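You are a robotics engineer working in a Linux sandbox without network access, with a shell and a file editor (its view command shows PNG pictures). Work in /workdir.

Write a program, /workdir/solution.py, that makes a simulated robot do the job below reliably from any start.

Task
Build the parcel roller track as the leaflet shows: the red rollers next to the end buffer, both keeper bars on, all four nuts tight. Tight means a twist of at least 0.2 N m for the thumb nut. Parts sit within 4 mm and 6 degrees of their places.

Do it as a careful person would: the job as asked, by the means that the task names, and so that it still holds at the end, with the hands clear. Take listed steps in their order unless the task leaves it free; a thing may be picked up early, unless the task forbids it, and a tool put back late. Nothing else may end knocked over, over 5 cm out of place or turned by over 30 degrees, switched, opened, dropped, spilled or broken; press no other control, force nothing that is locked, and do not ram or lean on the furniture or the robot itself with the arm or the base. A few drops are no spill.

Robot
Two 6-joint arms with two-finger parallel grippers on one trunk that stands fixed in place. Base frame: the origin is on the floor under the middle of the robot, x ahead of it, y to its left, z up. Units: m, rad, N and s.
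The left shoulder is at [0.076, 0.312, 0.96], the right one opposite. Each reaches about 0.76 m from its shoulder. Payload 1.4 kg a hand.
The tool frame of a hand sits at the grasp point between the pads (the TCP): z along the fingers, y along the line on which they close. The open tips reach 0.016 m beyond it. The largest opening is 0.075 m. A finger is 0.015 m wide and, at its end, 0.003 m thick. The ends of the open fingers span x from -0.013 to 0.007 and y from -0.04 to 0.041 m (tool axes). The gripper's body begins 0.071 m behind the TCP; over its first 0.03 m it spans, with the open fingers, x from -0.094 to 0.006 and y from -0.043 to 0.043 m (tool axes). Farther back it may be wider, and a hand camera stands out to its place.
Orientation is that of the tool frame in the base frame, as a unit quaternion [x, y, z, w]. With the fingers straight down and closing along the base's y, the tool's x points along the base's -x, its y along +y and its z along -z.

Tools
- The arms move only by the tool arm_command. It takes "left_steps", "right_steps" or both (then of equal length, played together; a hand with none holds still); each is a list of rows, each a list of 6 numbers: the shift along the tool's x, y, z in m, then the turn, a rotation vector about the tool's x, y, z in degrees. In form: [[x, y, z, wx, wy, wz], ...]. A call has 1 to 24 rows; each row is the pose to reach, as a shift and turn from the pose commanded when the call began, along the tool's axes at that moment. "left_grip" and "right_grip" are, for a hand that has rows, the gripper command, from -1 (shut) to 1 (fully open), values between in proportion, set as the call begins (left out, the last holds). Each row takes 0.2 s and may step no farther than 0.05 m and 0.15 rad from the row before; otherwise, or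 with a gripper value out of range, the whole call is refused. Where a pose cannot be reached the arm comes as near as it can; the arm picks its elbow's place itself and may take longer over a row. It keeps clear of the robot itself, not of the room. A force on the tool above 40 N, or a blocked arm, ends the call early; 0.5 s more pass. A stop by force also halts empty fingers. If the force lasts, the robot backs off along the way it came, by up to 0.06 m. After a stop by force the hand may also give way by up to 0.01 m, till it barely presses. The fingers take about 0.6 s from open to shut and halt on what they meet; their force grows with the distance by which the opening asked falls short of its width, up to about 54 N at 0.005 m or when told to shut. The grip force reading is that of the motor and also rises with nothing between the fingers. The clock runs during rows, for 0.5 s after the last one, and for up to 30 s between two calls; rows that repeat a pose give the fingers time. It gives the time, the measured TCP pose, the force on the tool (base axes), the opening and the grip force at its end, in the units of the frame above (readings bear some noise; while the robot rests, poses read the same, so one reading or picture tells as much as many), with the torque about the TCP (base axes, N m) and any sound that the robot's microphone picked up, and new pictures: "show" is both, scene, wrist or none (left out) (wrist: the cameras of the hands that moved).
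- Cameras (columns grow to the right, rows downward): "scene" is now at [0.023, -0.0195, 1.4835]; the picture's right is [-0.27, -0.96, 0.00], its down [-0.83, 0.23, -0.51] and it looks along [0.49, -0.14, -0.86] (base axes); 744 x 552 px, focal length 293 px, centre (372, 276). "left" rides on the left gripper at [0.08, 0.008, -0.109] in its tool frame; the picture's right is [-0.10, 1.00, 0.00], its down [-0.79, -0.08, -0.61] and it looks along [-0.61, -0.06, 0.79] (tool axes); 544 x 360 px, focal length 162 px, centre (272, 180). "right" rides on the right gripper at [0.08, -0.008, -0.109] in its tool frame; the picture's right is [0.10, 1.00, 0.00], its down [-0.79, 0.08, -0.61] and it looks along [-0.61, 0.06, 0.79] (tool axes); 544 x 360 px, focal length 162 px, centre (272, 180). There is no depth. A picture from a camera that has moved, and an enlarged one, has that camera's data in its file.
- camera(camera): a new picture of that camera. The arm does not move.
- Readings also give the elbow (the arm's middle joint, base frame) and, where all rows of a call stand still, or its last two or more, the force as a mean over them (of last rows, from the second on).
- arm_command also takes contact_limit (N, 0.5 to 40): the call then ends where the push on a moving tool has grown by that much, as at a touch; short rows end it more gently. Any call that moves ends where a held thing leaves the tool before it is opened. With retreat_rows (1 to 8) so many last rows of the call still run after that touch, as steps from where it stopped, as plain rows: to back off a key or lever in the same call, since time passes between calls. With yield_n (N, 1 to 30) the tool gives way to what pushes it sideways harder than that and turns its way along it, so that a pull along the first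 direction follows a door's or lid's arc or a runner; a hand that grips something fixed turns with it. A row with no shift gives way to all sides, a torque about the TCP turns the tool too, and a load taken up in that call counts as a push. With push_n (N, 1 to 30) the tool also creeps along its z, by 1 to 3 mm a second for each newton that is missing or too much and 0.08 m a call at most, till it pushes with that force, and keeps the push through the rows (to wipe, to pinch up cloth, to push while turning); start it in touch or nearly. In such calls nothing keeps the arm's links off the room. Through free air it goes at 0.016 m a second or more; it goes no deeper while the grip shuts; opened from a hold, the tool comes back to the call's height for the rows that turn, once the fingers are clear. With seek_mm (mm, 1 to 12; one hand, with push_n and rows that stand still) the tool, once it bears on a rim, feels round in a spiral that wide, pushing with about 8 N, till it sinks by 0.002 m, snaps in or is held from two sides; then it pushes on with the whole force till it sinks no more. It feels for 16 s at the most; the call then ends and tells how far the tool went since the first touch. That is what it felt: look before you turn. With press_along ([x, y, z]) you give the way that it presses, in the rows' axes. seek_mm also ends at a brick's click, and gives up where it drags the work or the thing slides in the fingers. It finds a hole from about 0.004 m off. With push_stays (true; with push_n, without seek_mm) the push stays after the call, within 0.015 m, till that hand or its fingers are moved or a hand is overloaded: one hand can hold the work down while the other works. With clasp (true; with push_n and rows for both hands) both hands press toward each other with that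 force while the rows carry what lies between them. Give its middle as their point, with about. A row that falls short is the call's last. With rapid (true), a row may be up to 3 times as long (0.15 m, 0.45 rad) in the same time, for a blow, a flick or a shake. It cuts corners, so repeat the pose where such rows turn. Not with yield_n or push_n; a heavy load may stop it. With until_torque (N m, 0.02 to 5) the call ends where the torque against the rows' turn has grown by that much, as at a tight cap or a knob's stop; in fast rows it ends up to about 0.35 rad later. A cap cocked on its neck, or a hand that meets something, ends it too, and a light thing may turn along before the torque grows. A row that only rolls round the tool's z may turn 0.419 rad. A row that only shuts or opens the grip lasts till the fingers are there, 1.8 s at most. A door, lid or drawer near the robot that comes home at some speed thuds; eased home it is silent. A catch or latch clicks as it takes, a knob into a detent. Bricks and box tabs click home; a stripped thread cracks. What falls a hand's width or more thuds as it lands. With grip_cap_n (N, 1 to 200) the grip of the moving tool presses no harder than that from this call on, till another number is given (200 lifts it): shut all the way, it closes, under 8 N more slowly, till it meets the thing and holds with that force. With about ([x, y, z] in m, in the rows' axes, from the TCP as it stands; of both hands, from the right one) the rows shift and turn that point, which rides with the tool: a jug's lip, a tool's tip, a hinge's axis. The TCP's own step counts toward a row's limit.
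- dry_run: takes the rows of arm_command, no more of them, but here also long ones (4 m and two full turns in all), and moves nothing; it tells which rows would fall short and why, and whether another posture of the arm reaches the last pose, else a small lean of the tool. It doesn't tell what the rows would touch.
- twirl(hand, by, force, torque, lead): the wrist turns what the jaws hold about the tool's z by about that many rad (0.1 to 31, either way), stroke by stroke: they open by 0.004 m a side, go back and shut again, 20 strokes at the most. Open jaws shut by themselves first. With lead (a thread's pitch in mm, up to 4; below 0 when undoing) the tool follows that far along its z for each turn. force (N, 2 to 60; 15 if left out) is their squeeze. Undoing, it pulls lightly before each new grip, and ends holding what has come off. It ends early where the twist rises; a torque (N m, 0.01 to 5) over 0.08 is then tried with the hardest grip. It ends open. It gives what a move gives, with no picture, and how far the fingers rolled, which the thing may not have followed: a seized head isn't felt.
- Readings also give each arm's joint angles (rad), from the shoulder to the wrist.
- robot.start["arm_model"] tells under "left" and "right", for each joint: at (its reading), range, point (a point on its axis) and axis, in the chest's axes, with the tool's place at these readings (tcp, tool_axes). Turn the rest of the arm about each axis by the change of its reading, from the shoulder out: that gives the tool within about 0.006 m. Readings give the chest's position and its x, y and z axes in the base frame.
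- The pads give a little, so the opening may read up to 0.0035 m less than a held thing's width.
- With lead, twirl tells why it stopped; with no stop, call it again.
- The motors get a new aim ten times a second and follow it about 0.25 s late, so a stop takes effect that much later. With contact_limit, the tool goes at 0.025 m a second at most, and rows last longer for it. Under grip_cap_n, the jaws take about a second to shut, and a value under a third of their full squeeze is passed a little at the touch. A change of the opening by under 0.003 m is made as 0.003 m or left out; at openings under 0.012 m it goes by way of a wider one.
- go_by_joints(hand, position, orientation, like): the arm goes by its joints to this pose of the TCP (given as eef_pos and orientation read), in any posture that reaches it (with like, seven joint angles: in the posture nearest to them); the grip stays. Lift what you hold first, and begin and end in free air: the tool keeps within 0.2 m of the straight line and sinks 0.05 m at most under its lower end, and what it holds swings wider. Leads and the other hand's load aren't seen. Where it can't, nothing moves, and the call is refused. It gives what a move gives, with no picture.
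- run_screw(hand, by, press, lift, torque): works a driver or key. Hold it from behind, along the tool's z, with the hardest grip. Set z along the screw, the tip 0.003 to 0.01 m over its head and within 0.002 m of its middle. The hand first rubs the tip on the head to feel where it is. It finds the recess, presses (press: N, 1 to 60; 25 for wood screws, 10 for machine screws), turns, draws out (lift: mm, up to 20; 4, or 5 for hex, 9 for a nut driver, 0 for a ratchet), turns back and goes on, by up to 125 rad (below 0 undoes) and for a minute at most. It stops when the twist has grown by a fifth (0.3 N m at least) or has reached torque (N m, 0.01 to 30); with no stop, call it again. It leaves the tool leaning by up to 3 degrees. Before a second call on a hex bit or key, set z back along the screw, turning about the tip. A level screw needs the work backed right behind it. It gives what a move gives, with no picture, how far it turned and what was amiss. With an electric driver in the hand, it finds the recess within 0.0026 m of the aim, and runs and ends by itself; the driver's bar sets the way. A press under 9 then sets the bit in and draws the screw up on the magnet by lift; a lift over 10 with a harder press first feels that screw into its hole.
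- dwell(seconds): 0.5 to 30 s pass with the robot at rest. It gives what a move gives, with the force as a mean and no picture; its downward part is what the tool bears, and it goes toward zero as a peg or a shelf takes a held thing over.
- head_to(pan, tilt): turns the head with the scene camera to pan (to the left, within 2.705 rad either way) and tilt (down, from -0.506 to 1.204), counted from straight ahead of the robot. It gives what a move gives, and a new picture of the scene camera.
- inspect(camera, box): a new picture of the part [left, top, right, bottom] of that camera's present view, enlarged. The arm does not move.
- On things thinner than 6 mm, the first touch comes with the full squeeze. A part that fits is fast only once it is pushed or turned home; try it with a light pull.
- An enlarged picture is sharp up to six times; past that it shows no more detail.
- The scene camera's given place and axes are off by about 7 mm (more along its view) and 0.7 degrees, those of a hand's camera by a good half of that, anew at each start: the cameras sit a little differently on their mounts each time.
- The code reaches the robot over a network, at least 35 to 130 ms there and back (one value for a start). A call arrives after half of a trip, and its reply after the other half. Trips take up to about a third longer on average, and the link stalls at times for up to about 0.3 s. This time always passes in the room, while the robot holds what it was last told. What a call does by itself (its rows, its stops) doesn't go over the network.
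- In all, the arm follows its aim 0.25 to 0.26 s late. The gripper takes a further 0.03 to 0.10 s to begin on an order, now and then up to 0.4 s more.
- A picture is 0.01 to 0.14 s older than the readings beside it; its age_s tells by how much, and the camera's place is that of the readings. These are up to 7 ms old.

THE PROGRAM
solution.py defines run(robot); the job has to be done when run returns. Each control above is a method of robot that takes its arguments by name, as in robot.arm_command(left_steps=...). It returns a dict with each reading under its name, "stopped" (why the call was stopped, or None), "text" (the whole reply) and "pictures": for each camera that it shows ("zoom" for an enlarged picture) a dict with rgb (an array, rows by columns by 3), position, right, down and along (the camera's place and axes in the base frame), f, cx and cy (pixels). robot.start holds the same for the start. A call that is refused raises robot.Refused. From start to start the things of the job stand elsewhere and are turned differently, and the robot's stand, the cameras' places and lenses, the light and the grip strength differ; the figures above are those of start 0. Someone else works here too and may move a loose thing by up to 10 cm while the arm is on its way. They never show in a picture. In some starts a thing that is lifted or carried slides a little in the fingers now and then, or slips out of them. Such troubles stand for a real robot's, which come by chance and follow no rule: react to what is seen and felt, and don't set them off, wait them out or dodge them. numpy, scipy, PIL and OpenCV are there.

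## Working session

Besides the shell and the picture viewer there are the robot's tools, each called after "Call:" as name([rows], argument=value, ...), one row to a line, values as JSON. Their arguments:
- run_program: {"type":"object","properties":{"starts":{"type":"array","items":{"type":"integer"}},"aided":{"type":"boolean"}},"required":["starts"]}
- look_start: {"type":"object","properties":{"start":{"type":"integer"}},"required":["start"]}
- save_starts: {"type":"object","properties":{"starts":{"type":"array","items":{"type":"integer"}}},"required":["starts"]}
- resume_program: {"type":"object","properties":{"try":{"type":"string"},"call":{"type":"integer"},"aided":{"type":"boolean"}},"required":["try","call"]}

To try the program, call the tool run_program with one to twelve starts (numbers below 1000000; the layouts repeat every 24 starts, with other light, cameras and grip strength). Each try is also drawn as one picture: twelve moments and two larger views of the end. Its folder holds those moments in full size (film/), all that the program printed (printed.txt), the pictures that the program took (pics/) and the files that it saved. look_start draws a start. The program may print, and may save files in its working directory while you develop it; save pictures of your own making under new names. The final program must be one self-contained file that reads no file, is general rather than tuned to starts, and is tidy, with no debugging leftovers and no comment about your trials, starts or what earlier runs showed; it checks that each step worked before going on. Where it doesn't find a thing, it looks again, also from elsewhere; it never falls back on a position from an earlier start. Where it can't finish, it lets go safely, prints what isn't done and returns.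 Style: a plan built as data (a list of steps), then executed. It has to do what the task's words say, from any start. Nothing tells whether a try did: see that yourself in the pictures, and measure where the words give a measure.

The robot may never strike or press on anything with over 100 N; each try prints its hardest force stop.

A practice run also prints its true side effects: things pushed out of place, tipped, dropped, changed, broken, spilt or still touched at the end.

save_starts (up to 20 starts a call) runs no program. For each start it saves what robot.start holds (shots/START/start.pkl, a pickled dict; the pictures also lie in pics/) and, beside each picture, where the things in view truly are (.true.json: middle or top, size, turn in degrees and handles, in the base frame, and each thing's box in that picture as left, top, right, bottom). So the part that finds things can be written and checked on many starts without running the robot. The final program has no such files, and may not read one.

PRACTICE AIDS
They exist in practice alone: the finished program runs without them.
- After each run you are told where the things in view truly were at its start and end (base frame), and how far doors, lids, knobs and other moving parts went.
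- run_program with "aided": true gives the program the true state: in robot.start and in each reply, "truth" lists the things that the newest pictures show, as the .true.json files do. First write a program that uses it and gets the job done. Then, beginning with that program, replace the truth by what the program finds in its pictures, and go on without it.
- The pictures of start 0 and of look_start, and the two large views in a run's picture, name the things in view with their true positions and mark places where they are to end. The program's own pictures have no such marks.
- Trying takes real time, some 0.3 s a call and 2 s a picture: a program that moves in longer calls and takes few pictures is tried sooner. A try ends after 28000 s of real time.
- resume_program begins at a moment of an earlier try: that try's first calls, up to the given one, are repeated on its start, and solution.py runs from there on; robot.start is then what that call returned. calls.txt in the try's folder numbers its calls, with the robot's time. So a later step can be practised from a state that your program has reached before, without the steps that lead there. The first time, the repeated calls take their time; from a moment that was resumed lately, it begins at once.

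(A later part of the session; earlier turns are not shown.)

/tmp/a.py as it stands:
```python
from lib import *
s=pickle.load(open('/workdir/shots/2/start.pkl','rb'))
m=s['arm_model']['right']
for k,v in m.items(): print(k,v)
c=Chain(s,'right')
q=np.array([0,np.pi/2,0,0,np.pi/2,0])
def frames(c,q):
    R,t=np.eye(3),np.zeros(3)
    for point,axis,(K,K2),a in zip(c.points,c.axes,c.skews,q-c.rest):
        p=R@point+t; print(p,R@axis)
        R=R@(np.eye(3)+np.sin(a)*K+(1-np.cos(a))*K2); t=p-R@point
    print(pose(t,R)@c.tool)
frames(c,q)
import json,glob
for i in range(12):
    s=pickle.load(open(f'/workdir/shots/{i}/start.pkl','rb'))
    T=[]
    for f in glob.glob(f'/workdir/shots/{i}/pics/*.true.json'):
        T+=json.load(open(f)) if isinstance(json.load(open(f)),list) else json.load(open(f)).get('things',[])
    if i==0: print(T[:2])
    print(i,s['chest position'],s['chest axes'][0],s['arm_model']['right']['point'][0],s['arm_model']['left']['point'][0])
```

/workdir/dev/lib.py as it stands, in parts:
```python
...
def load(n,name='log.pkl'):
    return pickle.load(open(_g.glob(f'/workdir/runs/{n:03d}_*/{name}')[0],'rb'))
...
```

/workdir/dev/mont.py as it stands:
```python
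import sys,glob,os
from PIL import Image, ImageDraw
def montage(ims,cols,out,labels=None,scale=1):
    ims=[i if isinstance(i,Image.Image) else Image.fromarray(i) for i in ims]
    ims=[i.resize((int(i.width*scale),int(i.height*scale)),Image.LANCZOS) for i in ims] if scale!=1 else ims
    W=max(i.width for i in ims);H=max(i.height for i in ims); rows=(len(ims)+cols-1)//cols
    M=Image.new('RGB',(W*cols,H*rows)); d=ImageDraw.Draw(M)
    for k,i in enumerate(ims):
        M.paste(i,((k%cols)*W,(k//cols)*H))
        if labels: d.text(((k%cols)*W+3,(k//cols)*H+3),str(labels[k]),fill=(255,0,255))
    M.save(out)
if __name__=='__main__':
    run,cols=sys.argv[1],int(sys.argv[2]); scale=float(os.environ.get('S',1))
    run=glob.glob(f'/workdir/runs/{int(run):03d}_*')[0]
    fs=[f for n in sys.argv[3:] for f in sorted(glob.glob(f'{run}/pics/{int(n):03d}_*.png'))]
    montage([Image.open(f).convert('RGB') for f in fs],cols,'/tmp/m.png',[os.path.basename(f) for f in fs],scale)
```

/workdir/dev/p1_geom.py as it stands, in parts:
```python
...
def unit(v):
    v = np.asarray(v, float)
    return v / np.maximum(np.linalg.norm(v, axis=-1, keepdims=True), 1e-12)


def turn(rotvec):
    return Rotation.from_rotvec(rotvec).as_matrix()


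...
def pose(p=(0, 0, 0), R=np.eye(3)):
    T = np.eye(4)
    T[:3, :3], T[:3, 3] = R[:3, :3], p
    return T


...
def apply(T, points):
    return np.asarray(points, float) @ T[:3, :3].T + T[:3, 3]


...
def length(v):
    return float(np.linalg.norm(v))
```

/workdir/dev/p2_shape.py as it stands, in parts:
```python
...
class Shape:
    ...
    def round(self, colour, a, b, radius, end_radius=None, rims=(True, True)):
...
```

```bash
cd /workdir/dev; echo $PYTHONPATH; cp /tmp/a.py t_a.py; python3 t_a.py; ls /workdir/shots/0 /workdir/shots/0/pics
```

```text
at [0.56793, 0.32097, 0.0, 1.49138, 1.35403, 1.56556, 0.56479]
range [[-2.58309, 3.01942], [-1.53589, 2.05949], [0.0, 0.0], [0.03491, 3.05433], [-1.53589, 1.53589], [0.03491, 3.10669], [-2.05949, 2.05949]]
point [[0.06, -0.3, -0.0409], [0.0768, -0.2892, 0.0], [0.0768, -0.2892, 0.0], [0.1471, -0.2444, 0.2505], [0.3597, -0.1088, 0.2502], [0.3915, -0.0885, 0.1752], [0.3573, -0.1101, 0.1409]]
axis [[0.0, 0.0, 1.0], [-0.5379, 0.843, 0.0], [0.0, 0.0, 0.0], [-0.5379, 0.843, 0.0], [-0.5379, 0.843, 0.0], [-0.8428, -0.5377, 0.0247], [-0.0236, -0.0089, -0.9997]]
slides [False, False, False, False, False, False, False]
tcp [0.3103, -0.1114, 0.011]
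tool_axes [[-0.9997, -0.0029, 0.0237], [-0.0031, 1.0, -0.0088], [-0.0236, -0.0089, -0.9997]]
[ 0.06   -0.3001  0.9191] [0. 0. 1.]
[ 0.08 -0.3   0.96] [-0.  1.  0.]
[ 0.344  -0.3001  0.9599] [-0.  1. -0.]
[ 0.5889 -0.3001  1.02  ] [-0.  1. -0.]
[ 0.6629 -0.3001  1.0595] [ 0.0001  0.0001 -1.    ]
[ 0.6982 -0.3001  1.0199] [ 1.     -0.      0.0001]
[[ 0.0001  0.      1.      0.8292]
 [ 0.0001  1.     -0.     -0.3001]
 [-1.      0.0001  0.0001  0.976 ]
 [ 0.      0.      0.      1.    ]]
[{'name': 'steel roller', 'centre': [0.572, 0.327, 0.765], 'size': [0.028, 0.028, 0.164], 'yaw': -100.0, 'tilt': 90, 'foot_top_z': [0.748, 0.781], 'box': [194, 248, 213, 298]}, {'name': 'steel roller', 'centre': [0.564, 0.283, 0.765], 'size': [0.028, 0.028, 0.164], 'yaw': -100.0, 'tilt': 90, 'foot_top_z': [0.748, 0.781], 'box': [211, 247, 228, 297]}]
0 [-0.0, -0.0, 0.9601] [1.0, 0.0, 0.0] [0.06, -0.3, -0.0409] [0.06, 0.3, -0.0409]
1 [-0.0, 0.0001, 0.96] [1.0, 0.0, 0.0] [0.06, -0.3, -0.0409] [0.06, 0.3, -0.0409]
2 [-0.0, -0.0001, 0.96] [1.0, 0.0, 0.0] [0.06, -0.3, -0.0409] [0.06, 0.3, -0.0409]
3 [-0.0002, -0.0, 0.9601] [1.0, 0.0, 0.0] [0.06, -0.3, -0.0409] [0.06, 0.3, -0.0409]
4 [0.0, 0.0002, 0.96] [1.0, 0.0, 0.0] [0.06, -0.3, -0.0409] [0.06, 0.3, -0.0409]
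5 [-0.0, -0.0, 0.96] [1.0, 0.0, 0.0] [0.06, -0.3, -0.0409] [0.06, 0.3, -0.0409]
6 [-0.0002, -0.0001, 0.96] [1.0, 0.0, 0.0] [0.06, -0.3, -0.0409] [0.06, 0.3, -0.0409]
7 [-0.0, 0.0001, 0.9601] [1.0, 0.0, 0.0] [0.06, -0.3, -0.0409] [0.06, 0.3, -0.0409]
8 [0.0002, -0.0, 0.96] [1.0, 0.0, 0.0] [0.06, -0.3, -0.0409] [0.06, 0.3, -0.0409]
9 [0.0001, 0.0, 0.9598] [1.0, 0.0, 0.0] [0.06, -0.3, -0.0409] [0.06, 0.3, -0.0409]
10 [-0.0001, 0.0001, 0.9601] [1.0, 0.0, 0.0] [0.06, -0.3, -0.0409] [0.06, 0.3, -0.0409]
11 [0.0001, -0.0001, 0.9599] [1.0, 0.0, 0.0] [0.06, -0.3, -0.0409] [0.06, 0.3, -0.0409]
/workdir/shots/0:
pics
start.pkl

/workdir/shots/0/pics:
000_left.json
000_left.png
000_left.true.json
000_right.json
000_right.png
000_right.true.json
000_scene.json
000_scene.png
000_scene.true.json
```

```bash
cd /workdir/dev; cat an2.py; cat > t_a.py <<'E'
from lib import *
import json,glob
for i in range(12):
    T={}
    for f in glob.glob(f'/workdir/shots/{i}/pics/*.true.json'):
        for t in json.load(open(f)): T[(t['name'],tuple(t['centre']))]=t
    print('---',i)
    for n in ('track frame','keeper bar','thumb nut','end buffer','brake roller','roller rest'):
        v=[(t['centre'][0],t['centre'][1],t.get('yaw')) for t in T.values() if t['name']==n]
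        if v: print('  ',n,sorted(v,key=lambda a:a[1]))
    print('   other',[(t['name'],t['centre'],t['size']) for t in T.values() if t['name'] not in ('track frame','keeper bar','thumb nut','end buffer','brake roller','roller rest','steel roller')])
E
python3 t_a.py
```

```text
from lib import *
out=pickle.load(open('an1.pkl','rb')); L=load(5)
for h in HANDS:
    ch=Chain(L['start'],h); A=[];b=[]
    D=[o for o in out if o[0]==h]
    for _,q,Tr,Tt,sh,mount,told in D:
        T,J=ch.forward(q); R=Tr[:3,:3]
        M=np.zeros((6,6)); M[:3,:3]=R; M[3:,3:]=R
        W=np.zeros((6,6)); W[:3,:3]=np.eye(3); W[:3,3:]=-skew(Tr[:3,3]-[0.06,0.3 if h=='left' else -0.3,0.9]); W[3:,3:]=np.eye(3)
        grav=J[2]  # torque of a unit weight at the tcp
        A.append(np.c_[J,M,W,J*grav]); b.append(gap(Tr,Tt))
    A=np.array(A);b=np.array(b); w=np.r_[[1/0.0007]*3,[1/(0.15*DEG)]*3]
    for name,pr in (('dq',np.r_[[2*DEG]*6,[1e-9]*18]),('dq+mount',np.r_[[2*DEG]*6,[.004]*3,[.4*DEG]*3,[1e-9]*12]),('dq+mount+base',np.r_[[2*DEG]*6,[.004]*3,[.4*DEG]*3,[.004]*3,[.5*DEG]*3,[1e-9]*6]),('dq+mount+flex',np.r_[[2*DEG]*6,[.004]*3,[.4*DEG]*3,[1e-9]*6,[0.03]*6])):
        Aw=(A*w[:,None]).reshape(-1,24); bw=(b*w).ravel()
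        x=np.linalg.solve(Aw.T@Aw+np.diag(1/pr**2),Aw.T@bw); r=(b-A@x)*np.r_[[1000]*3,[57.3]*3]
        print(h,name,'dq',np.round(x[:6]/DEG,2),'m',np.round(x[6:12]*np.r_[[1000]*3,[57.3]*3],2),'base',np.round(x[12:18]*np.r_[[1000]*3,[57.3]*3],2),'flex',np.round(x[18:],3),'rms',np.round(np.sqrt((r[:11]**2).mean(0)),2))
    print(np.round(r[:11],2))
    print('mount',np.mean([o[5] for o in D],0))Traceback (most recent call last):
  File "/workdir/dev/t_a.py", line 6, in <module>
    for t in json.load(open(f)): T[(t['name'],tuple(t['centre']))]=t
                                    ~^^^^^^^^
TypeError: string indices must be integers, not 'str'
```

```bash
cd /workdir/dev; sed -i "s/for t in json.load(open(f)): /for t in json.load(open(f))['things']: /" t_a.py; python3 t_a.py
```

```text
--- 0
   keeper bar [(0.412, -0.099, -94.0), (0.353, -0.084, -93.0)]
   thumb nut [(0.447, -0.409, -70.0), (0.382, -0.408, -25.0), (0.389, 0.169, -17.0), (0.402, 0.253, -78.0)]
   end buffer [(0.677, -0.297, -171.0)]
   brake roller [(0.622, -0.445, -77.0), (0.556, 0.239, -100.0)]
   other [('pen tray', [0.02, 0.686, 0.854], [0.17, 0.1, 0.019])]
--- 1
   keeper bar [(0.354, -0.056, -94.0), (0.413, -0.003, -93.0)]
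   thumb nut [(0.365, -0.364, -110.0), (0.367, -0.292, -52.0), (0.346, 0.2, 107.0), (0.401, 0.269, 10.0)]
   end buffer [(0.688, -0.217, 158.0)]
   brake roller [(0.536, -0.418, -107.0), (0.552, 0.267, -117.0)]
   roller rest [(0.529, -0.438, -107.0)]
   other []
--- 2
   track frame [(0.535, -0.062, -90.0)]
   keeper bar [(0.417, -0.056, -91.0), (0.367, -0.047, -89.0)]
   thumb nut [(0.35, -0.393, -159.0), (0.348, -0.295, 71.0), (0.363, 0.191, 156.0), (0.362, 0.27, 88.0)]
   end buffer [(0.674, -0.075, -170.0)]
   brake roller [(0.49, -0.405, -60.0), (0.535, 0.288, -120.0)]
   other []
--- 3
   keeper bar [(0.355, -0.109, -92.0), (0.411, -0.085, -87.0)]
   thumb nut [(0.338, -0.452, -140.0), (0.383, -0.358, -167.0), (0.353, 0.148, -34.0), (0.411, 0.238, -30.0)]
   end buffer [(0.684, -0.266, -42.0)]
   brake roller [(0.546, -0.461, -84.0), (0.561, 0.19, -86.0)]
   roller rest [(0.548, -0.483, -84.0)]
   other []
--- 4
   keeper bar [(0.42, -0.109, -90.0), (0.367, -0.095, -88.0)]
   thumb nut [(0.395, -0.449, -5.0), (0.376, -0.339, -1.0), (0.446, 0.14, 135.0), (0.438, 0.247, -96.0)]
   end buffer [(0.654, -0.372, -175.0)]
   brake roller [(0.533, -0.442, -96.0), (0.639, 0.229, -93.0)]
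   roller rest [(0.531, -0.463, -96.0)]
   other []
--- 5
   keeper bar [(0.343, -0.112, -92.0), (0.401, -0.102, -89.0)]
   thumb nut [(0.356, -0.407, 1.0), (0.364, -0.354, 54.0), (0.353, 0.12, 102.0), (0.354, 0.187, -147.0)]
   end buffer [(0.648, -0.228, -2.0)]
   brake roller [(0.519, -0.438, -95.0), (0.551, 0.232, -66.0)]
   roller rest [(0.542, 0.252, -66.0)]
   other []
--- 6
   keeper bar [(0.356, -0.062, -95.0), (0.412, -0.058, -88.0)]
   thumb nut [(0.424, -0.315, 51.0), (0.339, -0.298, -133.0), (0.442, 0.208, -86.0), (0.37, 0.277, -139.0)]
   end buffer [(0.703, -0.146, -6.0)]
   brake roller [(0.573, -0.389, -88.0), (0.571, 0.287, -109.0)]
   roller rest [(0.574, -0.41, -88.0)]
   other []
--- 7
   keeper bar [(0.405, -0.089, -91.0), (0.354, -0.064, -91.0)]
   thumb nut [(0.356, -0.404, 15.0), (0.413, -0.336, -46.0), (0.413, 0.148, -28.0), (0.4, 0.208, 19.0)]
   end buffer [(0.714, -0.31, 175.0)]
   brake roller [(0.565, -0.469, -111.0), (0.559, 0.221, -123.0)]
   other [('pen tray', [0.02, 0.686, 0.854], [0.17, 0.1, 0.019])]
--- 8
   keeper bar [(0.39, -0.172, -93.0), (0.346, -0.087, -90.0)]
   thumb nut [(0.376, -0.519, 37.0), (0.371, -0.417, 22.0), (0.401, 0.102, 115.0), (0.362, 0.19, -5.0)]
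   end buffer [(0.659, -0.325, 14.0)]
   brake roller [(0.553, -0.48, -95.0), (0.533, 0.142, -81.0)]
   roller rest [(0.53, 0.164, -81.0)]
   other []
--- 9
   keeper bar [(0.351, -0.214, -87.0), (0.407, -0.196, -92.0)]
   thumb nut [(0.421, -0.553, -8.0), (0.413, -0.436, -163.0), (0.443, 0.057, 124.0), (0.353, 0.118, 38.0)]
   end buffer [(0.683, -0.304, 177.0)]
   brake roller [(0.564, -0.519, -82.0), (0.598, 0.151, -64.0)]
   other [('pen tray', [0.02, 0.586, 0.854], [0.17, 0.1, 0.019])]
--- 10
   keeper bar [(0.416, -0.013, -88.0), (0.357, 0.029, -91.0)]
   thumb nut [(0.369, -0.265, -112.0), (0.433, -0.259, 9.0), (0.343, 0.269, -44.0), (0.415, 0.307, 15.0)]
   end buffer [(0.692, -0.178, -146.0)]
   brake roller [(0.613, -0.367, -104.0), (0.535, 0.297, -94.0)]
   roller rest [(0.608, -0.388, -104.0)]
   other []
--- 11
   keeper bar [(0.462, -0.044, -87.0), (0.393, -0.043, -90.0)]
   thumb nut [(0.36, -0.29, -167.0), (0.423, -0.281, -46.0), (0.439, 0.237, -13.0), (0.388, 0.259, 73.0)]
   end buffer [(0.745, -0.22, -162.0)]
   brake roller [(0.55, -0.411, -105.0), (0.583, 0.304, -119.0)]
   roller rest [(0.545, -0.432, -105.0)]
   other []
```

```bash
cd /workdir/dev; cat > p5_arm.py <<'E'


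# ---------------------------------------------------------------- an arm's kinematics

def skew(v):
    return np.array([[0, -v[2], v[1]], [v[2], 0, -v[0]], [-v[1], v[0], 0]])


class Chain:
    """Forward and inverse kinematics from the arm model that the robot gives at the start."""

    STRAIGHT = np.array([0, 1, 0, 0, 1, 0]) * np.pi / 2     # the arm points ahead, level

    def __init__(self, start, side):
        model = start["arm_model"][side]
        chest = pose(start["chest position"], np.array(start["chest axes"]).T)
        self.joints = [i for i, (low, high) in enumerate(model["range"]) if high > low]
        self.rest = np.array(model["at"])[self.joints]
        self.low, self.high = np.array(model["range"])[self.joints].T
        self.points = apply(chest, model["point"])[self.joints]
        self.axes = unit(np.array(model["axis"])[self.joints] @ chest[:3, :3].T)
        self.tool = chest @ pose(model["tcp"], Rotation.from_matrix(np.array(model["tool_axes"]).T).as_matrix())
        self.tool, self.points, self.axes = self.posture(self.STRAIGHT)
        self.rest = self.STRAIGHT
        self.base, self.shoulder, elbow, self.wrist, yaw_point, roll_point = self.points
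        self.crossing = np.array([yaw_point[0], self.base[1], roll_point[2]])
        self.upper, self.lower = (complex(*v[::2]) for v in (elbow - self.shoulder, self.wrist - elbow))

    def posture(self, q):
        """The tool's pose, and each joint's point and axis."""
        R, t, points, axes = np.eye(3), np.zeros(3), [], []
        for point, axis, spin in zip(self.points, self.axes, turn(self.axes * (q - self.rest)[:, None])):
            points.append(R @ point + t)
            axes.append(R @ axis)
            R = R @ spin
            t = points[-1] - R @ point
        return pose(t, R) @ self.tool, np.array(points), np.array(axes)

    def jacobian(self, q):
        T, points, axes = self.posture(q)
        return np.vstack([np.cross(axes, T[:3, 3] - points).T, axes.T])

    def solve(self, T):
        """The joint angles for a tool pose, and the room left (m of reach; 10 degrees of a joint count as 0.03)."""
        moved = T @ inv(self.tool)
        crossing = apply(moved, self.crossing)
        swing = np.arctan2(*(crossing - self.base)[1::-1])
        R = turn(-EZ * swing) @ moved[:3, :3]
        pitch, side, roll = np.arctan2(-R[2, 0], R[0, 0]), np.arcsin(np.clip(R[1, 0], -1, 1)), np.arctan2(-R[1, 2], R[1, 1])
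        span = complex(length((crossing - self.base)[:2]) - (self.shoulder - self.base)[0], crossing[2] - self.shoulder[2])
        span -= complex(*(self.crossing - self.wrist)[::2]) * np.exp(-1j * pitch)
        a, b = abs(self.upper), abs(self.lower)
        bend = np.arccos(np.clip((abs(span) ** 2 - a * a - b * b) / (2 * a * b), -1, 1))
        lift = np.angle(span / (a + b * np.exp(-1j * bend)))
        shoulder, elbow = np.angle(self.upper) - lift, bend + np.angle(self.lower / self.upper)
        q = self.STRAIGHT + [swing, shoulder, elbow, pitch - shoulder - elbow, -side, roll]
        return q, min(a + b - abs(span), 0.17 * np.minimum(q - self.low, self.high - q).min())
E
cat > t_a.py <<'E'
from lib import *
import time
for n in (4,5):
  L=load(n); ch={h:Chain(L['start'],h) for h in HANDS}; prev={}
  for e in L['log']:
    r=e['reply']
    if e['name']!='arm_command': continue
    for h in HANDS:
        if h+'_steps' not in e['args']: continue
        Tr=pose(r[h+'_eef_pos'],Rotation.from_quat(r[h+'_orientation']).as_matrix()); Tc=pose(*e['cmd'][h])
        qr,m=ch[h].solve(Tr); qc,_=ch[h].solve(Tc); q=np.array(r[h+'_joint angles'])[ch[h].joints]
        d=qr-prev.get(h,qr); prev[h]=qr
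        print(n,h[0],e['tag'][:6].ljust(6),'ik %.4f'%abs(qr-q).max(),'m %.3f'%m,'dq',np.round(d/DEG,1),'err',np.round((qr-qc)/DEG,2),np.round(gap(Tc,Tr)[:3]*1000,1),r['stopped'] or '')
t=time.time()
for i in range(1000): ch[h].solve(Tr)
print(time.time()-t)
E
python3 t_a.py
```

```text
4 r aside  ik 0.0011 m 0.044 dq [0. 0. 0. 0. 0. 0.] err [-0.21 -0.6   0.58  0.11  0.06 -0.09] [-3.3  0.8  0.2] 
4 r view   ik 0.0011 m 0.049 dq [ 45.1  47.  -41.9  -5.5  -0.5  45.1] err [-0.02 -0.76  1.01 -0.47 -0.42  0.21] [-1.8  0.9  1.4] 
4 r view   ik 0.0015 m 0.049 dq [ 0.2  0.2 -0.1  0.1  0.5 -0.2] err [-0.   -0.54  0.59 -0.36 -0.29 -0.  ] [-0.6  0.7  1.4] 
4 r view   ik 0.0024 m 0.073 dq [ -0.3  -5.2  11.3 -29.8   5.3  -1. ] err [-0.12  0.79 -0.35 -0.    0.05  0.2 ] [ 0.6 -0.9 -4.8] 
4 r view   ik 0.0009 m 0.075 dq [ 0.2 -1.4  1.  -0.3 -0.3 -0.3] err [-0.04  0.59 -0.2  -0.01  0.05  0.05] [ 0.2 -0.4 -3.8] 
4 r view   ik 0.0031 m 0.048 dq [ -2.4   6.3 -13.   30.7  -5.4 -61.3] err [ 0.34 -0.57  0.51 -0.22 -0.19  0.18] [-1.   3.1  2. ] 
4 r view   ik 0.0017 m 0.046 dq [-0.5  1.3 -1.   0.6  0.1 -0.2] err [ 0.17 -0.47  0.28  0.21 -0.33  0.11] [-1.7  2.1  2.3] 
4 r view   ik 0.0018 m 0.146 dq [ 19.9 -22.2  39.9 -44.3  14.4  76.4] err [-0.51  0.17  0.09 -0.01 -0.42 -0.47] [ 0.5 -3.2 -1.9] 
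4 r view   ik 0.0031 m 0.146 dq [ 0.6 -0.3 -0.2  0.6  0.1  0.9] err [-0.7   0.43  0.02  0.16 -0.51 -0.35] [ 0.5 -4.5 -3.6] 
4 r view   ik 0.0015 m 0.106 dq [-43.7  10.2 -13.5  20.3 -20.1 -60.5] err [-0.02  0.01 -0.53  0.23  0.21 -0.2 ] [ 1.9 -1.4  2.1] 
4 r view   ik 0.0027 m 0.105 dq [-0.5  1.3 -0.5  0.3 -0.1  0. ] err [-0.1   0.03 -0.3  -0.01  0.12 -0.05] [ 1.4 -1.5  1. ] 
4 r up     ik 0.0007 m 0.077 dq [  6.2 -14.5   6.9  16.1   5.7  25.6] err [-0.36  0.4  -0.3   0.12  0.03 -0.25] [ 0.3 -2.4 -1. ] 
4 r grip   ik 0.0019 m 0.078 dq [-0.1 -0.1  0.1 -0.1 -0.2 -0.1] err [-0.45  0.34 -0.24  0.04 -0.21 -0.34] [ 0.4 -2.3 -1. ] 
4 r grip   ik 0.0016 m 0.077 dq [-0.   0.1 -0.1  0.1  0.   0.1] err [-0.48  0.41 -0.31  0.16 -0.19 -0.25] [ 0.2 -2.4 -1. ] 
4 r grip   ik 0.0016 m 0.077 dq [0. 0. 0. 0. 0. 0.] err [-0.48  0.41 -0.31  0.16 -0.19 -0.25] [ 0.2 -2.4 -1. ] 
4 r grip   ik 0.0019 m 0.078 dq [ 0.  -0.2  0.2 -0.1  0.2 -0.1] err [-0.45  0.23 -0.16  0.05  0.02 -0.34] [ 0.  -2.9 -0.6] 
4 r ax0 1  ik 0.0019 m 0.078 dq [ 0.1 -0.   0.1 -0.1 -0.   0.1] err [-0.34  0.    0.21 -0.09  0.02 -0.22] [-1.  -2.  -0.8] 
4 r ax0 2  ik 0.0007 m 0.077 dq [ 0.   0.  -0.2  0.1  0.1  0. ] err [-0.32 -0.17  0.27 -0.11  0.11 -0.21] [-1.1 -2.2 -0.1] 
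4 r ax0 3  ik 0.0007 m 0.078 dq [-0.  -0.1 -0.  -0.  -0.  -0. ] err [-0.35 -0.44  0.57 -0.25  0.1  -0.23] [-1.8 -2.2  0.2] 
4 r ax0 4  ik 0.0013 m 0.077 dq [-0.   0.1 -0.5  0.1 -0.  -0. ] err [-0.38 -0.55  0.34 -0.25  0.05 -0.27] [-0.5 -2.5  1.6] 
4 r ax0 6  ik 0.0011 m 0.077 dq [ 0.1  0.3 -0.4  0.1  0.   0.1] err [-0.33 -0.63  0.56 -0.29  0.07 -0.22] [-1.4 -2.1  1.2] 
4 r ax0 8  ik 0.0024 m 0.076 dq [ 0.   0.4 -0.7  0.2 -0.   0. ] err [-0.36 -0.63  0.43 -0.27  0.05 -0.24] [-0.8 -2.3  1.7] 
4 r ax0 10 ik 0.0029 m 0.076 dq [ 0.2  0.6 -0.6  0.   0.   0.2] err [-0.22 -0.48  0.43 -0.42  0.05 -0.11] [-0.2 -1.5  0.8] 
4 r ax0 9  ik 0.0016 m 0.076 dq [-0.  0. -0.  0. -0. -0.] err [-0.22 -0.26  0.12 -0.32  0.05 -0.1 ] [ 0.8 -1.6  0.8] 
4 r ax0 8  ik 0.0023 m 0.076 dq [ 0.  -0.1  0.1 -0.1  0.   0. ] err [-0.19 -0.11 -0.07 -0.3   0.05 -0.07] [ 1.5 -1.5  0.6] 
4 r ax0 7  ik 0.0018 m 0.076 dq [0.  0.  0.  0.1 0.  0. ] err [-0.14  0.13 -0.34 -0.14  0.07 -0.02] [ 2.1 -1.3  0.4] 
4 r ax0 6  ik 0.0017 m 0.076 dq [-0.   0.1  0.4  0.1 -0.  -0. ] err [-0.16  0.41 -0.2   0.02  0.03 -0.04] [ 0.4 -1.1 -1.5] 
4 r ax0 4  ik 0.0033 m 0.076 dq [ 0.  -0.7  0.7  0.1  0.   0. ] err [-0.09  0.16 -0.1   0.28  0.05  0.03] [-0.9 -0.5 -0.3] 
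4 r ax0 2  ik 0.0016 m 0.078 dq [-0.1 -0.6  1.2 -0.6  0.  -0. ] err [-0.19  0.01  0.49 -0.16  0.05  0.04] [-2.1 -0.9 -1.9] 
4 r ax0 0  ik 0.0019 m 0.077 dq [-0.  -0.3  0.3  0.1  0.  -0. ] err [-0.16  0.11  0.15  0.09  0.05  0.07] [-1.4 -0.8 -1. ] 
4 r ax0 -2 ik 0.0020 m 0.078 dq [-0.1 -0.2  0.4 -0.1  0.  -0.2] err [-0.19  0.36 -0.05  0.14  0.06 -0.08] [-0.9 -1.2 -1.6] 
4 r ax0 -4 ik 0.0023 m 0.078 dq [-0.  -0.5  0.5 -0.1  0.  -0. ] err [-0.16  0.33 -0.12  0.25  0.06 -0.05] [-0.9 -1.  -1.1] 
4 r ax0 0  ik 0.0016 m 0.078 dq [ 0.1  0.1 -0.7 -0.1  0.  -0. ] err [-0.15 -0.45  0.41 -0.2   0.08 -0.15] [-1.  -1.1  0.8] 
4 r ax1 1  ik 0.0015 m 0.078 dq [ 0.1  0.  -0.1  0.   0.   0. ] err [-0.17 -0.41  0.31 -0.14  0.08 -0.28] [-0.8 -1.3  1. ] 
4 r ax1 2  ik 0.0023 m 0.078 dq [ 0.1  0.   0.1 -0.1  0.   0.2] err [-0.26 -0.35  0.34 -0.23  0.08 -0.26] [-0.7 -1.8  0.5] 
4 r ax1 3  ik 0.0009 m 0.078 dq [ 0.2  0.1 -0.2  0.2  0.   0.2] err [-0.24 -0.26  0.07 -0.05  0.08 -0.24] [-0.1 -1.8  1.1] 
4 r ax1 4  ik 0.0008 m 0.078 dq [ 0.2  0.   0.  -0.   0.   0.2] err [-0.16 -0.22  0.04 -0.06  0.08 -0.16] [ 0.1 -1.3  1. ] 
4 r ax1 6  ik 0.0007 m 0.078 dq [ 0.2  0.  -0.   0.   0.   0.2] err [-0.23 -0.15 -0.07 -0.03  0.09 -0.23] [ 0.4 -1.8  1. ] 
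4 r ax1 8  ik 0.0013 m 0.078 dq [ 0.3  0.   0.  -0.   0.   0.3] err [-0.2  -0.09 -0.13 -0.03  0.09 -0.2 ] [ 0.7 -1.6  0.9] 
4 r ax1 10 ik 0.0019 m 0.078 dq [ 0.4 -0.   0.  -0.   0.   0.4] err [-0.13 -0.05 -0.17 -0.01  0.09 -0.13] [ 0.9 -1.2  0.9] 
4 r ax1 9  ik 0.0013 m 0.078 dq [-0.3  0.  -0.   0.  -0.  -0.1] err [-0.32 -0.07 -0.17  0.    0.09 -0.09] [ 0.7 -2.2  1. ] 
4 r ax1 8  ik 0.0026 m 0.078 dq [ 0.2 -0.1  0.1 -0.1 -0.   0.1] err [ 0.07 -0.22 -0.   -0.13  0.08  0.18] [0.8 0.2 1.1] 
4 r ax1 7  ik 0.0025 m 0.078 dq [-0.1  0.   0.  -0.  -0.  -0.1] err [ 0.09 -0.24  0.05 -0.16  0.07  0.21] [0.7 0.4 1. ] 
4 r ax1 6  ik 0.0023 m 0.078 dq [-0.1 -0.   0.  -0.  -0.  -0.1] err [ 0.19 -0.28  0.1  -0.18  0.07  0.3 ] [0.6 1.  1. ] 
4 r ax1 4  ik 0.0017 m 0.078 dq [-0.4  0.  -0.   0.  -0.  -0.4] err [ 0.14 -0.32  0.14 -0.17  0.07  0.25] [0.4 0.7 1.1] 
4 r ax1 2  ik 0.0015 m 0.078 dq [-0.2  0.1 -0.1  0.  -0.  -0.2] err [ 0.21 -0.32  0.13 -0.17  0.07  0.33] [0.5 1.2 1.1] 
4 r ax1 0  ik 0.0029 m 0.078 dq [-0.4 -0.1  0.1 -0.  -0.  -0.4] err [ 0.11 -0.45  0.3  -0.2   0.07  0.22] [-0.2  0.6  1.2] 
4 r ax1 -2 ik 0.0032 m 0.078 dq [-0.3  0.  -0.   0.  -0.  -0.3] err [ 0.15 -0.48  0.35 -0.22  0.07  0.26] [-0.3  0.9  1.2] 
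4 r ax1 -4 ik 0.0025 m 0.078 dq [-0.3 -0.   0.1 -0.1 -0.  -0.3] err [ 0.12 -0.55  0.51 -0.32  0.06  0.24] [-0.7  0.8  0.9] 
4 r ax1 0  ik 0.0014 m 0.078 dq [ 0.3  0.1 -0.2  0.2  0.   0.3] err [-0.2  -0.32  0.18 -0.1   0.08 -0.09] [-0.4 -1.4  1. ] 
4 r ax2 1  ik 0.0016 m 0.078 dq [-0.  0.  0. -0. -0. -0.] err [-0.22 -0.26  0.35 -0.33  0.08 -0.1 ] [-0.4 -1.5 -0.1] 
4 r ax2 2  ik 0.0009 m 0.078 dq [-0.  -0.1 -0.1  0.1 -0.  -0. ] err [-0.24 -0.28  0.45 -0.41  0.08 -0.12] [-0.6 -1.6 -0.4] 
4 r ax2 3  ik 0.0012 m 0.077 dq [ 0.   0.1 -0.2  0.2  0.   0. ] err [-0.2  -0.17  0.46 -0.41  0.1  -0.09] [-0.7 -1.4 -1. ] 
4 r ax2 4  ik 0.0016 m 0.076 dq [ 0.   0.  -0.5  0.5  0.   0. ] err [-0.16 -0.1   0.14 -0.17  0.1  -0.04] [-0.1 -1.2 -0.1] 
4 r ax2 6  ik 0.0029 m 0.075 dq [-0.1 -0.1 -0.   0.2  0.  -0. ] err [-0.27 -0.08  0.43 -0.37  0.11 -0.04] [-0.9 -1.8 -1.4] 
4 r ax2 8  ik 0.0017 m 0.074 dq [ 0.1  0.1 -0.3  0.4 -0.1 -0. ] err [-0.19  0.16  0.42 -0.35  0.03 -0.08] [-1.  -1.1 -2.6] 
4 r ax2 10 ik 0.0017 m 0.072 dq [-0.  -0.1 -0.4  0.5  0.  -0. ] err [-0.24  0.15  0.36 -0.29  0.03 -0.12] [-1.  -1.4 -2.3] 
4 r ax2 9  ik 0.0021 m 0.072 dq [ 0.1  0.1 -0.1  0.  -0.   0.1] err [-0.14  0.18  0.11 -0.07  0.03 -0.02] [-0.6 -0.8 -1.4] 
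4 r ax2 8  ik 0.0019 m 0.073 dq [-0.  -0.1  0.1 -0.1 -0.  -0. ] err [-0.14  0.05  0.07 -0.    0.02 -0.03] [-0.5 -0.8 -0.5] 
4 r ax2 7  ik 0.0022 m 0.072 dq [ 0.   0.1 -0.1  0.1  0.   0. ] err [-0.13  0.12 -0.18  0.28  0.03 -0.02] [-0.5 -0.8  0.2] 
4 r ax2 6  ik 0.0019 m 0.073 dq [ 0.  -0.1  0.4 -0.3 -0.   0. ] err [-0.1  -0.01  0.03  0.21  0.03  0.01] [-1.1 -0.5  0.1] 
4 r ax2 4  ik 0.0020 m 0.075 dq [ 0.  -0.   0.2 -0.4  0.1  0. ] err [-0.09 -0.13 -0.09  0.21  0.11  0.02] [-0.4 -0.8  1.2] 
4 r ax2 2  ik 0.0010 m 0.076 dq [ 0.   0.1  0.3 -0.4  0.   0. ] err [-0.07 -0.18 -0.11  0.28  0.11  0.05] [-0.5 -0.6  1.6] 
4 r ax2 0  ik 0.0010 m 0.077 dq [-0.  -0.   0.2 -0.5 -0.  -0. ] err [-0.08 -0.31 -0.26  0.21  0.07  0.04] [ 0.7 -0.7  2.7] 
4 r ax2 -2 ik 0.0019 m 0.079 dq [-0.1 -0.   0.5 -0.5 -0.  -0. ] err [-0.21 -0.43 -0.06  0.13  0.07  0.02] [ 0.  -1.4  2.6] 
4 r ax2 -4 ik 0.0023 m 0.080 dq [ 0.1  0.2  0.3 -0.5  0.  -0. ] err [-0.12 -0.36 -0.06  0.07  0.07 -0.  ] [ 0.3 -0.9  2.2] 
4 r ax2 0  ik 0.0017 m 0.078 dq [ 0.  -0.  -0.3  0.6  0.   0. ] err [-0.08 -0.15  0.24 -0.22  0.1   0.03] [-0.3 -0.7 -0.2] 
5 r aside  ik 0.0016 m 0.050 dq [0. 0. 0. 0. 0. 0.] err [ 0.49 -0.51  0.7  -0.09  0.4   0.49] [-2.4  1.8 -0.9] 
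5 l aside  ik 0.6688 m 0.050 dq [0. 0. 0. 0. 0. 0.] err [ 0.    0.58 -0.13 -0.02 -0.15  0.34] [ 0.5  0.9 -1.4] 
5 r view   ik 0.0016 m 0.095 dq [ 10.8  35.  -20.1 -14.9  -0.1  11. ] err [-0.13 -0.5   0.16  0.53  0.26 -0.01] [-2.5 -1.2  2.7] 
5 r view   ik 0.0026 m 0.089 dq [  0.8   8.2 -12.6 -15.4  -2.3   1.3] err [-0.3   0.34 -0.42  0.36  0.19 -0.11] [-0.2 -3.1 -0.8] 
5 r view   ik 0.0019 m 0.052 dq [ -0.7  10.4 -16.5  -3.3   7.8  16.8] err [-0.04 -0.43 -0.06  0.82 -0.44 -0.26] [-2.2  1.   3.1] 
5 r view   ik 0.0014 m 0.077 dq [ 26.2  -8.   12.1  24.8  -5.9 -51.8] err [ 0.25 -0.17 -0.14  0.09 -0.04  0.35] [-0.1  2.2  1.7] 
5 r view   ik 0.0019 m 0.092 dq [  3.9  -3.5   5.7  -5.6  -8.7 -25.5] err [-0.13  0.33 -0.02 -0.04  0.44  0.24] [ 0.4 -2.2 -2.1] 
5 r view   ik 0.0022 m 0.080 dq [14.  -3.9  2.9  4.6  8.3 13. ] err [-0.56  0.8  -0.61 -0.24 -0.47 -0.89] [ 4.3 -0.2 -3.1] 
5 r view   ik 0.0012 m 0.085 dq [-28.    3.8  -1.6  -1.7   0.6 122.2] err [0.18 0.21 0.06 0.12 0.13 0.08] [-1.4  0.7 -1.7] 
5 r view   ik 0.0026 m 0.044 dq [ 21.   12.  -23.1 -11.4  12.  -40.7] err [-0.49 -0.52  0.61 -0.25 -0.14  0.1 ] [ 1.1 -4.   1.5] 
5 r view   ik 0.0017 m 0.061 dq [-15.8 -14.   16.8  19.4 -11.8 -13.6] err [ 0.05  0.45 -0.5   0.14  0.33  0.39] [ 1.5  0.  -0.9] 
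5 r view   ik 0.0011 m 0.085 dq [ 0.1  1.2  6.5 -8.1  0.1  0.1] err [ 0.12 -0.45  0.09  0.12  0.42  0.46] [-0.1 -0.1  2.5] 
5 r view   ik 0.0020 m 0.101 dq [-0.1  2.2  3.4 -5.5 -0.  -0.1] err [ 0.04 -0.56  0.12  0.3   0.39  0.39] [-0.5 -0.7  3.2] 
5 r small  ik 0.0015 m 0.101 dq [ 0.3  0.3 -0.1  0.1  0.1  0.1] err [-0.03 -0.42  0.25  0.28  0.44  0.08] [-1.3 -1.8  1.9] 
5 r small  ik 0.0027 m 0.101 dq [ 0.2  0.2 -0.2 -0.1 -0.1  0.4] err [-0.28 -0.43  0.29  0.11  0.36  0.07] [-0.4 -3.   1.7] 
5 r small  ik 0.0008 m 0.101 dq [-0.2 -0.  -0.  -0.1  0.  -0.2] err [-0.08 -0.3   0.    0.16  0.39  0.26] [ 0.4 -1.4  1.9] 
5 r small  ik 0.0015 m 0.101 dq [-0.1 -0.   0.  -0.  -0.  -0.1] err [ 0.21 -0.17 -0.22  0.25  0.39  0.55] [0.5 0.8 1.9] 
5 r small  ik 0.0015 m 0.101 dq [-0.2  0.5 -0.7  0.2 -0.  -0.2] err [ 0.1  -0.32  0.16  0.02  0.39  0.44] [-0.2 -0.2  1.4] 
5 r small  ik 0.0026 m 0.100 dq [-0.1  0.5 -0.9  0.3  0.  -0.1] err [ 0.11 -0.41  0.29 -0.13  0.42  0.45] [-0.1 -0.2  1.4] 
5 r small  ik 0.0015 m 0.101 dq [-0.  -0.2  0.7 -0.2 -0.1 -0. ] err [-0.03 -0.01 -0.07  0.06  0.36  0.32] [ 0.5 -0.9  0.3] 
5 r small  ik 0.0020 m 0.102 dq [ 0.  -0.5  1.5 -0.4 -0.  -0.1] err [-0.1   0.12  0.35  0.08  0.33  0.13] [-2.2 -2.1 -1.9] 
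5 r small  ik 0.0014 m 0.101 dq [ 0.1 -0.2 -0.2  0.3  0.  -0. ] err [-0.03  0.14  0.47 -0.16  0.36  0.09] [-2.  -1.7 -2.6] 
5 r small  ik 0.0009 m 0.100 dq [ 0.  -0.1 -0.3  0.4 -0.   0. ] err [-0.02  0.28  0.52 -0.36  0.36  0.09] [-1.8 -1.6 -3.8] 
5 r small  ik 0.0014 m 0.101 dq [ 0.2  0.1  0.1 -0.5 -0.  -0.1] err [ 0.15 -0.14 -0.01  0.23  0.33  0.04] [-0.6 -0.1  1. ] 
5 r aside  ik 0.0012 m 0.055 dq [-13.8 -24.6   8.7  15.8   0.1 -13.5] err [ 0.3  -0.28  0.97 -0.69  0.46  0.42] [-1.6  0.5 -2.7] 
5 r show   ik 0.0008 m 0.145 dq [ 30.  -42.2  29.3 -71.3 -29.5  -3.3] err [ 0.16 -0.2  -0.72  0.93  0.64  0.04] [-0.2 -0.8  3.4] 
5 r show   ik 0.0028 m 0.096 dq [ -9.8   5.5   7.1 -11.8 -10.1  88.3] err [-0.06 -0.15 -0.42  0.72  0.08 -0.38] [ 0.1 -0.5  1.4] 
5 r show   ik 0.0026 m 0.142 dq [  9.6  -5.3  -6.2  10.7   9.3 -88.3] err [-0.04  0.01  0.19 -0.1  -0.17  0.07] [-0.3  0.1 -1.2] 
5 r aside  ik 0.0010 m 0.054 dq [-30.2  41.4 -30.2  72.7  29.6   2.5] err [-0.09 -0.94  1.06 -0.35 -0.23 -0.31] [-3.3 -0.   0.3] 
5 r aside  ik 0.0015 m 0.051 dq [-18.4 -18.2  17.1   0.9   0.2 -18. ] err [ 0.43 -0.14 -0.09 -0.24 -0.04  0.55] [2.  1.5 0.6] 
5 l view   ik 0.2765 m 0.095 dq [-11.3  34.  -19.5 -15.    0.3 -11.3] err [ 0.16 -0.37 -0.11  0.49  0.11  0.5 ] [-0.9  0.9  2.8] 
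5 l view   ik 0.2129 m 0.090 dq [ -1.5   7.5 -12.  -15.3   1.4  -2. ] err [-0.3  -0.29 -0.06  0.47 -0.66 -0.07] [-1.1 -0.7  2.2] 
5 l view   ik 0.3835 m 0.053 dq [  1.1  10.9 -16.2  -4.3  -7.5 -16.9] err [-0.16 -0.56  0.63 -0.07  0.3  -0.02] [-1.4 -2.6  1.6] 
5 l view   ik 1.4352 m 0.077 dq [-25.7  -7.3  11.   25.3   5.9  52.1] err [ 0.08  0.41 -0.62 -0.26 -0.02 -0.33] [ 3.4 -0.7 -0.6] 
5 l view   ik 2.3274 m 0.094 dq [-4.2 -4.5  6.7 -5.5  9.1 25.5] err [ 0.21 -0.02  0.57 -0.29 -0.18 -0.18] [-1.1  2.6 -2.2] 
5 l view   ik 1.8455 m 0.080 dq [-14.7  -3.6   2.5   4.8  -8.8 -13.8] err [ 0.01  0.8  -0.4  -0.25  0.21  0.17] [ 1.4 -1.7 -3.7] 
5 l view   ik 2.3825 m 0.085 dq [  28.7    4.    -1.7   -1.7   -0.2 -121.1] err [-0.09  0.42  0.24  0.07 -0.    0.32] [-2.7 -0.1 -3.7] 
5 l view   ik 1.0533 m 0.043 dq [-21.5  12.  -24.  -10.7 -12.3  40.2] err [ 0.04 -0.28 -0.13  0.46 -0.01 -0.2 ] [-0.6  0.6  2.7] 
5 l view   ik 0.5003 m 0.062 dq [ 16.2 -14.3  17.7  18.3  12.   13.7] err [-0.11  0.34 -0.28 -0.22 -0.28 -0.45] [ 1.9 -0.7 -1.3] 
5 l view   ik 0.5013 m 0.085 dq [ 0.1  1.2  6.1 -7.6  0.1 -0.1] err [-0.05 -0.51 -0.13  0.22 -0.22 -0.5 ] [ 0.7 -0.2  3.7] 
5 l view   ik 0.5009 m 0.101 dq [-0.2  2.3  3.3 -5.5 -0.1  0. ] err [-0.25 -0.53 -0.19  0.45 -0.31 -0.48] [ 0.2 -1.2  4.2] 
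5 l small  ik 0.4848 m 0.101 dq [ 0.6 -0.   0.2 -0.1  0.   0.5] err [-0.02 -0.41 -0.21  0.45 -0.28 -0.37] [0.4 0.3 3.5] 
5 l small  ik 0.4764 m 0.102 dq [ 0.3 -0.   0.5 -0.2 -0.1  0.1] err [-0.17 -0.29  0.04  0.32 -0.33 -0.63] [-1.  -0.4  1.8] 
5 l small  ik 0.4784 m 0.102 dq [-0.2  0.   0.  -0.   0.   0. ] err [ 0.01 -0.43  0.3   0.2  -0.33 -0.22] [-1.4  1.2  1.7] 
5 l small  ik 0.4868 m 0.102 dq [-0.3  0.1 -0.  -0.2  0.1 -0.3] err [ 0.16 -0.5   0.51 -0.06 -0.25 -0.07] [-1.1  2.   1.3] 
5 l small  ik 0.4853 m 0.102 dq [ 0.1  0.5 -1.   0.2  0.   0.1] err [ 0.14 -0.61  0.52 -0.32 -0.22 -0.09] [0.1 1.5 1.8] 
5 l small  ik 0.4829 m 0.101 dq [ 0.1  0.6 -0.9  0.1 -0.1  0. ] err [ 0.18 -0.62  0.66 -0.69 -0.27 -0.16] [0.9 1.7 1.1] 
5 l small  ik 0.4861 m 0.102 dq [-0.2 -0.2  0.7 -0.1 -0.  -0.1] err [ 0.09 -0.23  0.3  -0.35 -0.3  -0.13] [0.6 1.3 0.1] 
5 l small  ik 0.4858 m 0.102 dq [ 0.  -0.1  0.9 -0.1  0.1  0. ] err [ 0.21  0.31  0.2   0.01 -0.22 -0.02] [-1.4  2.4 -2.6] 
5 l small  ik 0.4862 m 0.101 dq [-0.  -0.3 -0.1  0.3 -0.  -0. ] err [ 0.19  0.28  0.38 -0.24 -0.25 -0.04] [-1.3  2.3 -3.2] 
5 l small  ik 0.4874 m 0.100 dq [-0.1 -0.3 -0.3  0.3 -0.1 -0.1] err [ 0.12  0.26  0.37 -0.55 -0.33 -0.11] [ 0.   1.7 -3.3] 
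5 l small  ik 0.4899 m 0.103 dq [-0.1  0.   0.4 -0.8  0.  -0.1] err [ 0.03 -0.22  0.17 -0.22 -0.31 -0.2 ] [0.7 0.8 0.6] 
5 l aside  ik 0.0242 m 0.053 dq [ 14.  -23.5   7.3  16.7  -0.4  14. ] err [ 0.08  0.67 -0.2  -0.24 -0.69 -0.15] [ 1.8  2.3 -2.6] 
5 l aside  ik 0.6529 m 0.050 dq [ 18.6 -19.8  18.8   0.9  -0.1  18.6] err [-0.16 -0.12  0.33 -0.11 -0.76 -0.39] [-1.5  0.9 -0.7] 
5 r over   ik 0.0021 m 0.061 dq [ 18.3  49.8 -44.1  -5.8  -0.3  18.1] err [-0.09 -0.35  0.32 -0.43 -0.34 -0.2 ] [0.8 0.2 0.9] 
5 r down   ik 0.0011 m 0.071 dq [  0.6   7.3   4.5 -11.1   0.3   0.7] err [ 0.06 -0.16 -0.36  0.29 -0.34 -0.06] [1.4 1.4 2.5] 
5 r down   ik 0.0013 m 0.072 dq [ 0.  -0.1  0.6 -0.7  0.2  0. ] err [ 0.24 -0.06 -0.53  0.36 -0.11  0.13] [1.8 2.2 2.4] 
5 r push   ik 0.0019 m 0.073 dq [ 0.1 -0.   0.3 -0.2 -0.1  0.2] err [-0.01 -0.07 -0.17  0.12 -0.23 -0.01] [0.7 0.6 1.1] 
5 r push   ik 0.0009 m 0.073 dq [ 0.3  0.  -0.   0.1 -0.   0.3] err [-0.08 -0.03 -0.18  0.21 -0.23 -0.08] [ 0.3 -0.   1. ] 
5 r push   ik 0.0018 m 0.073 dq [ 0.4  0.  -0.  -0.  -0.   0.4] err [-0.08 -0.02 -0.17  0.18 -0.23 -0.08] [ 0.3 -0.   0.8] 
5 r push   ik 0.0026 m 0.072 dq [ 0.4  0.  -0.1  0.1 -0.   0.4] err [-0.08 -0.01 -0.22  0.23 -0.23 -0.08] [ 0.4 -0.   1. ] 
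5 r push   ik 0.0010 m 0.073 dq [ 0.3 -0.1  0.1 -0.  -0.   0.3] err [-0.16 -0.1  -0.09  0.18 -0.23 -0.16] [ 0.1 -0.6  1.1] 
5 r push   ik 0.0010 m 0.073 dq [ 0.4  0.  -0.   0.  -0.   0.4] err [-0.17 -0.12 -0.04  0.15 -0.23 -0.17] [ 0.  -0.7  1.1] 
5 r push   ik 0.0027 m 0.072 dq [ 0.2  0.1 -0.1  0.   0.1  0.2] err [-0.39 -0.06 -0.12  0.16 -0.11 -0.39] [ 0.3 -2.8  0.9] 
5 r push   ik 0.0031 m 0.072 dq [ 0.1  0.  -0.1  0.1  0.2  0.1] err [-0.66 -0.07 -0.12  0.19  0.12 -0.66] [ 0.4 -5.6  1. ] 
5 r push   ik 0.0012 m 0.073 dq [ 0.3 -0.1  0.2 -0.1  0.7  0.4] err [-0.77 -0.22  0.14  0.01  0.81 -0.65] [ 0.3 -8.4  1.1] 
5 r push   ik 0.0014 m 0.072 dq [ 0.2  0.  -0.   0.   0.5  0.1] err [-0.94 -0.24  0.17  0.01  1.27 -0.94] [  0.3 -11.2   1.1] 
5 r push   ik 0.0010 m 0.072 dq [ 0.2  0.  -0.1  0.1  0.5  0.2] err [-1.12 -0.25  0.16  0.07  1.73 -1.12] [  0.4 -14.    1.3] 
5 r push   ik 0.0008 m 0.072 dq [ 0.2  0.  -0.1  0.1  0.5  0.3] err [-1.33 -0.26  0.16  0.11  2.19 -1.21] [  0.5 -16.9   1.4] 
5 r push   ik 0.0008 m 0.072 dq [ 0.2  0.  -0.1  0.1  0.5  0.2] err [-1.51 -0.3   0.21  0.15  2.64 -1.39] [  0.5 -19.7   1.6] 
5 r push   ik 0.0017 m 0.072 dq [ 0.2 -0.1  0.1 -0.1  0.6  0.1] err [-1.65 -0.43  0.46 -0.04  3.22 -1.64] [  0.5 -22.6   1.6] 
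5 r back   ik 0.0014 m 0.072 dq [-0.7  0.   0.1 -0.2 -1.  -1. ] err [ 0.17 -0.07 -0.13  0.1   2.19 -0.17] [ 0.9 -5.2  1.1] 
5 r up     ik 0.0017 m 0.052 dq [-0.1 -6.8 -9.3 16.6 -0.9  0. ] err [ 0.07 -0.42  2.29 -1.58  1.25 -0.15] [-3.3 -3.4 -6.6] 
5 r aside  ik 0.0010 m 0.051 dq [-21.4 -50.   48.    1.1  -0.7 -20.9] err [ 0.65  0.24 -0.28 -0.24  0.87  0.99] [ 2.3 -0.2  0.3] 
0.040465354919433594
```

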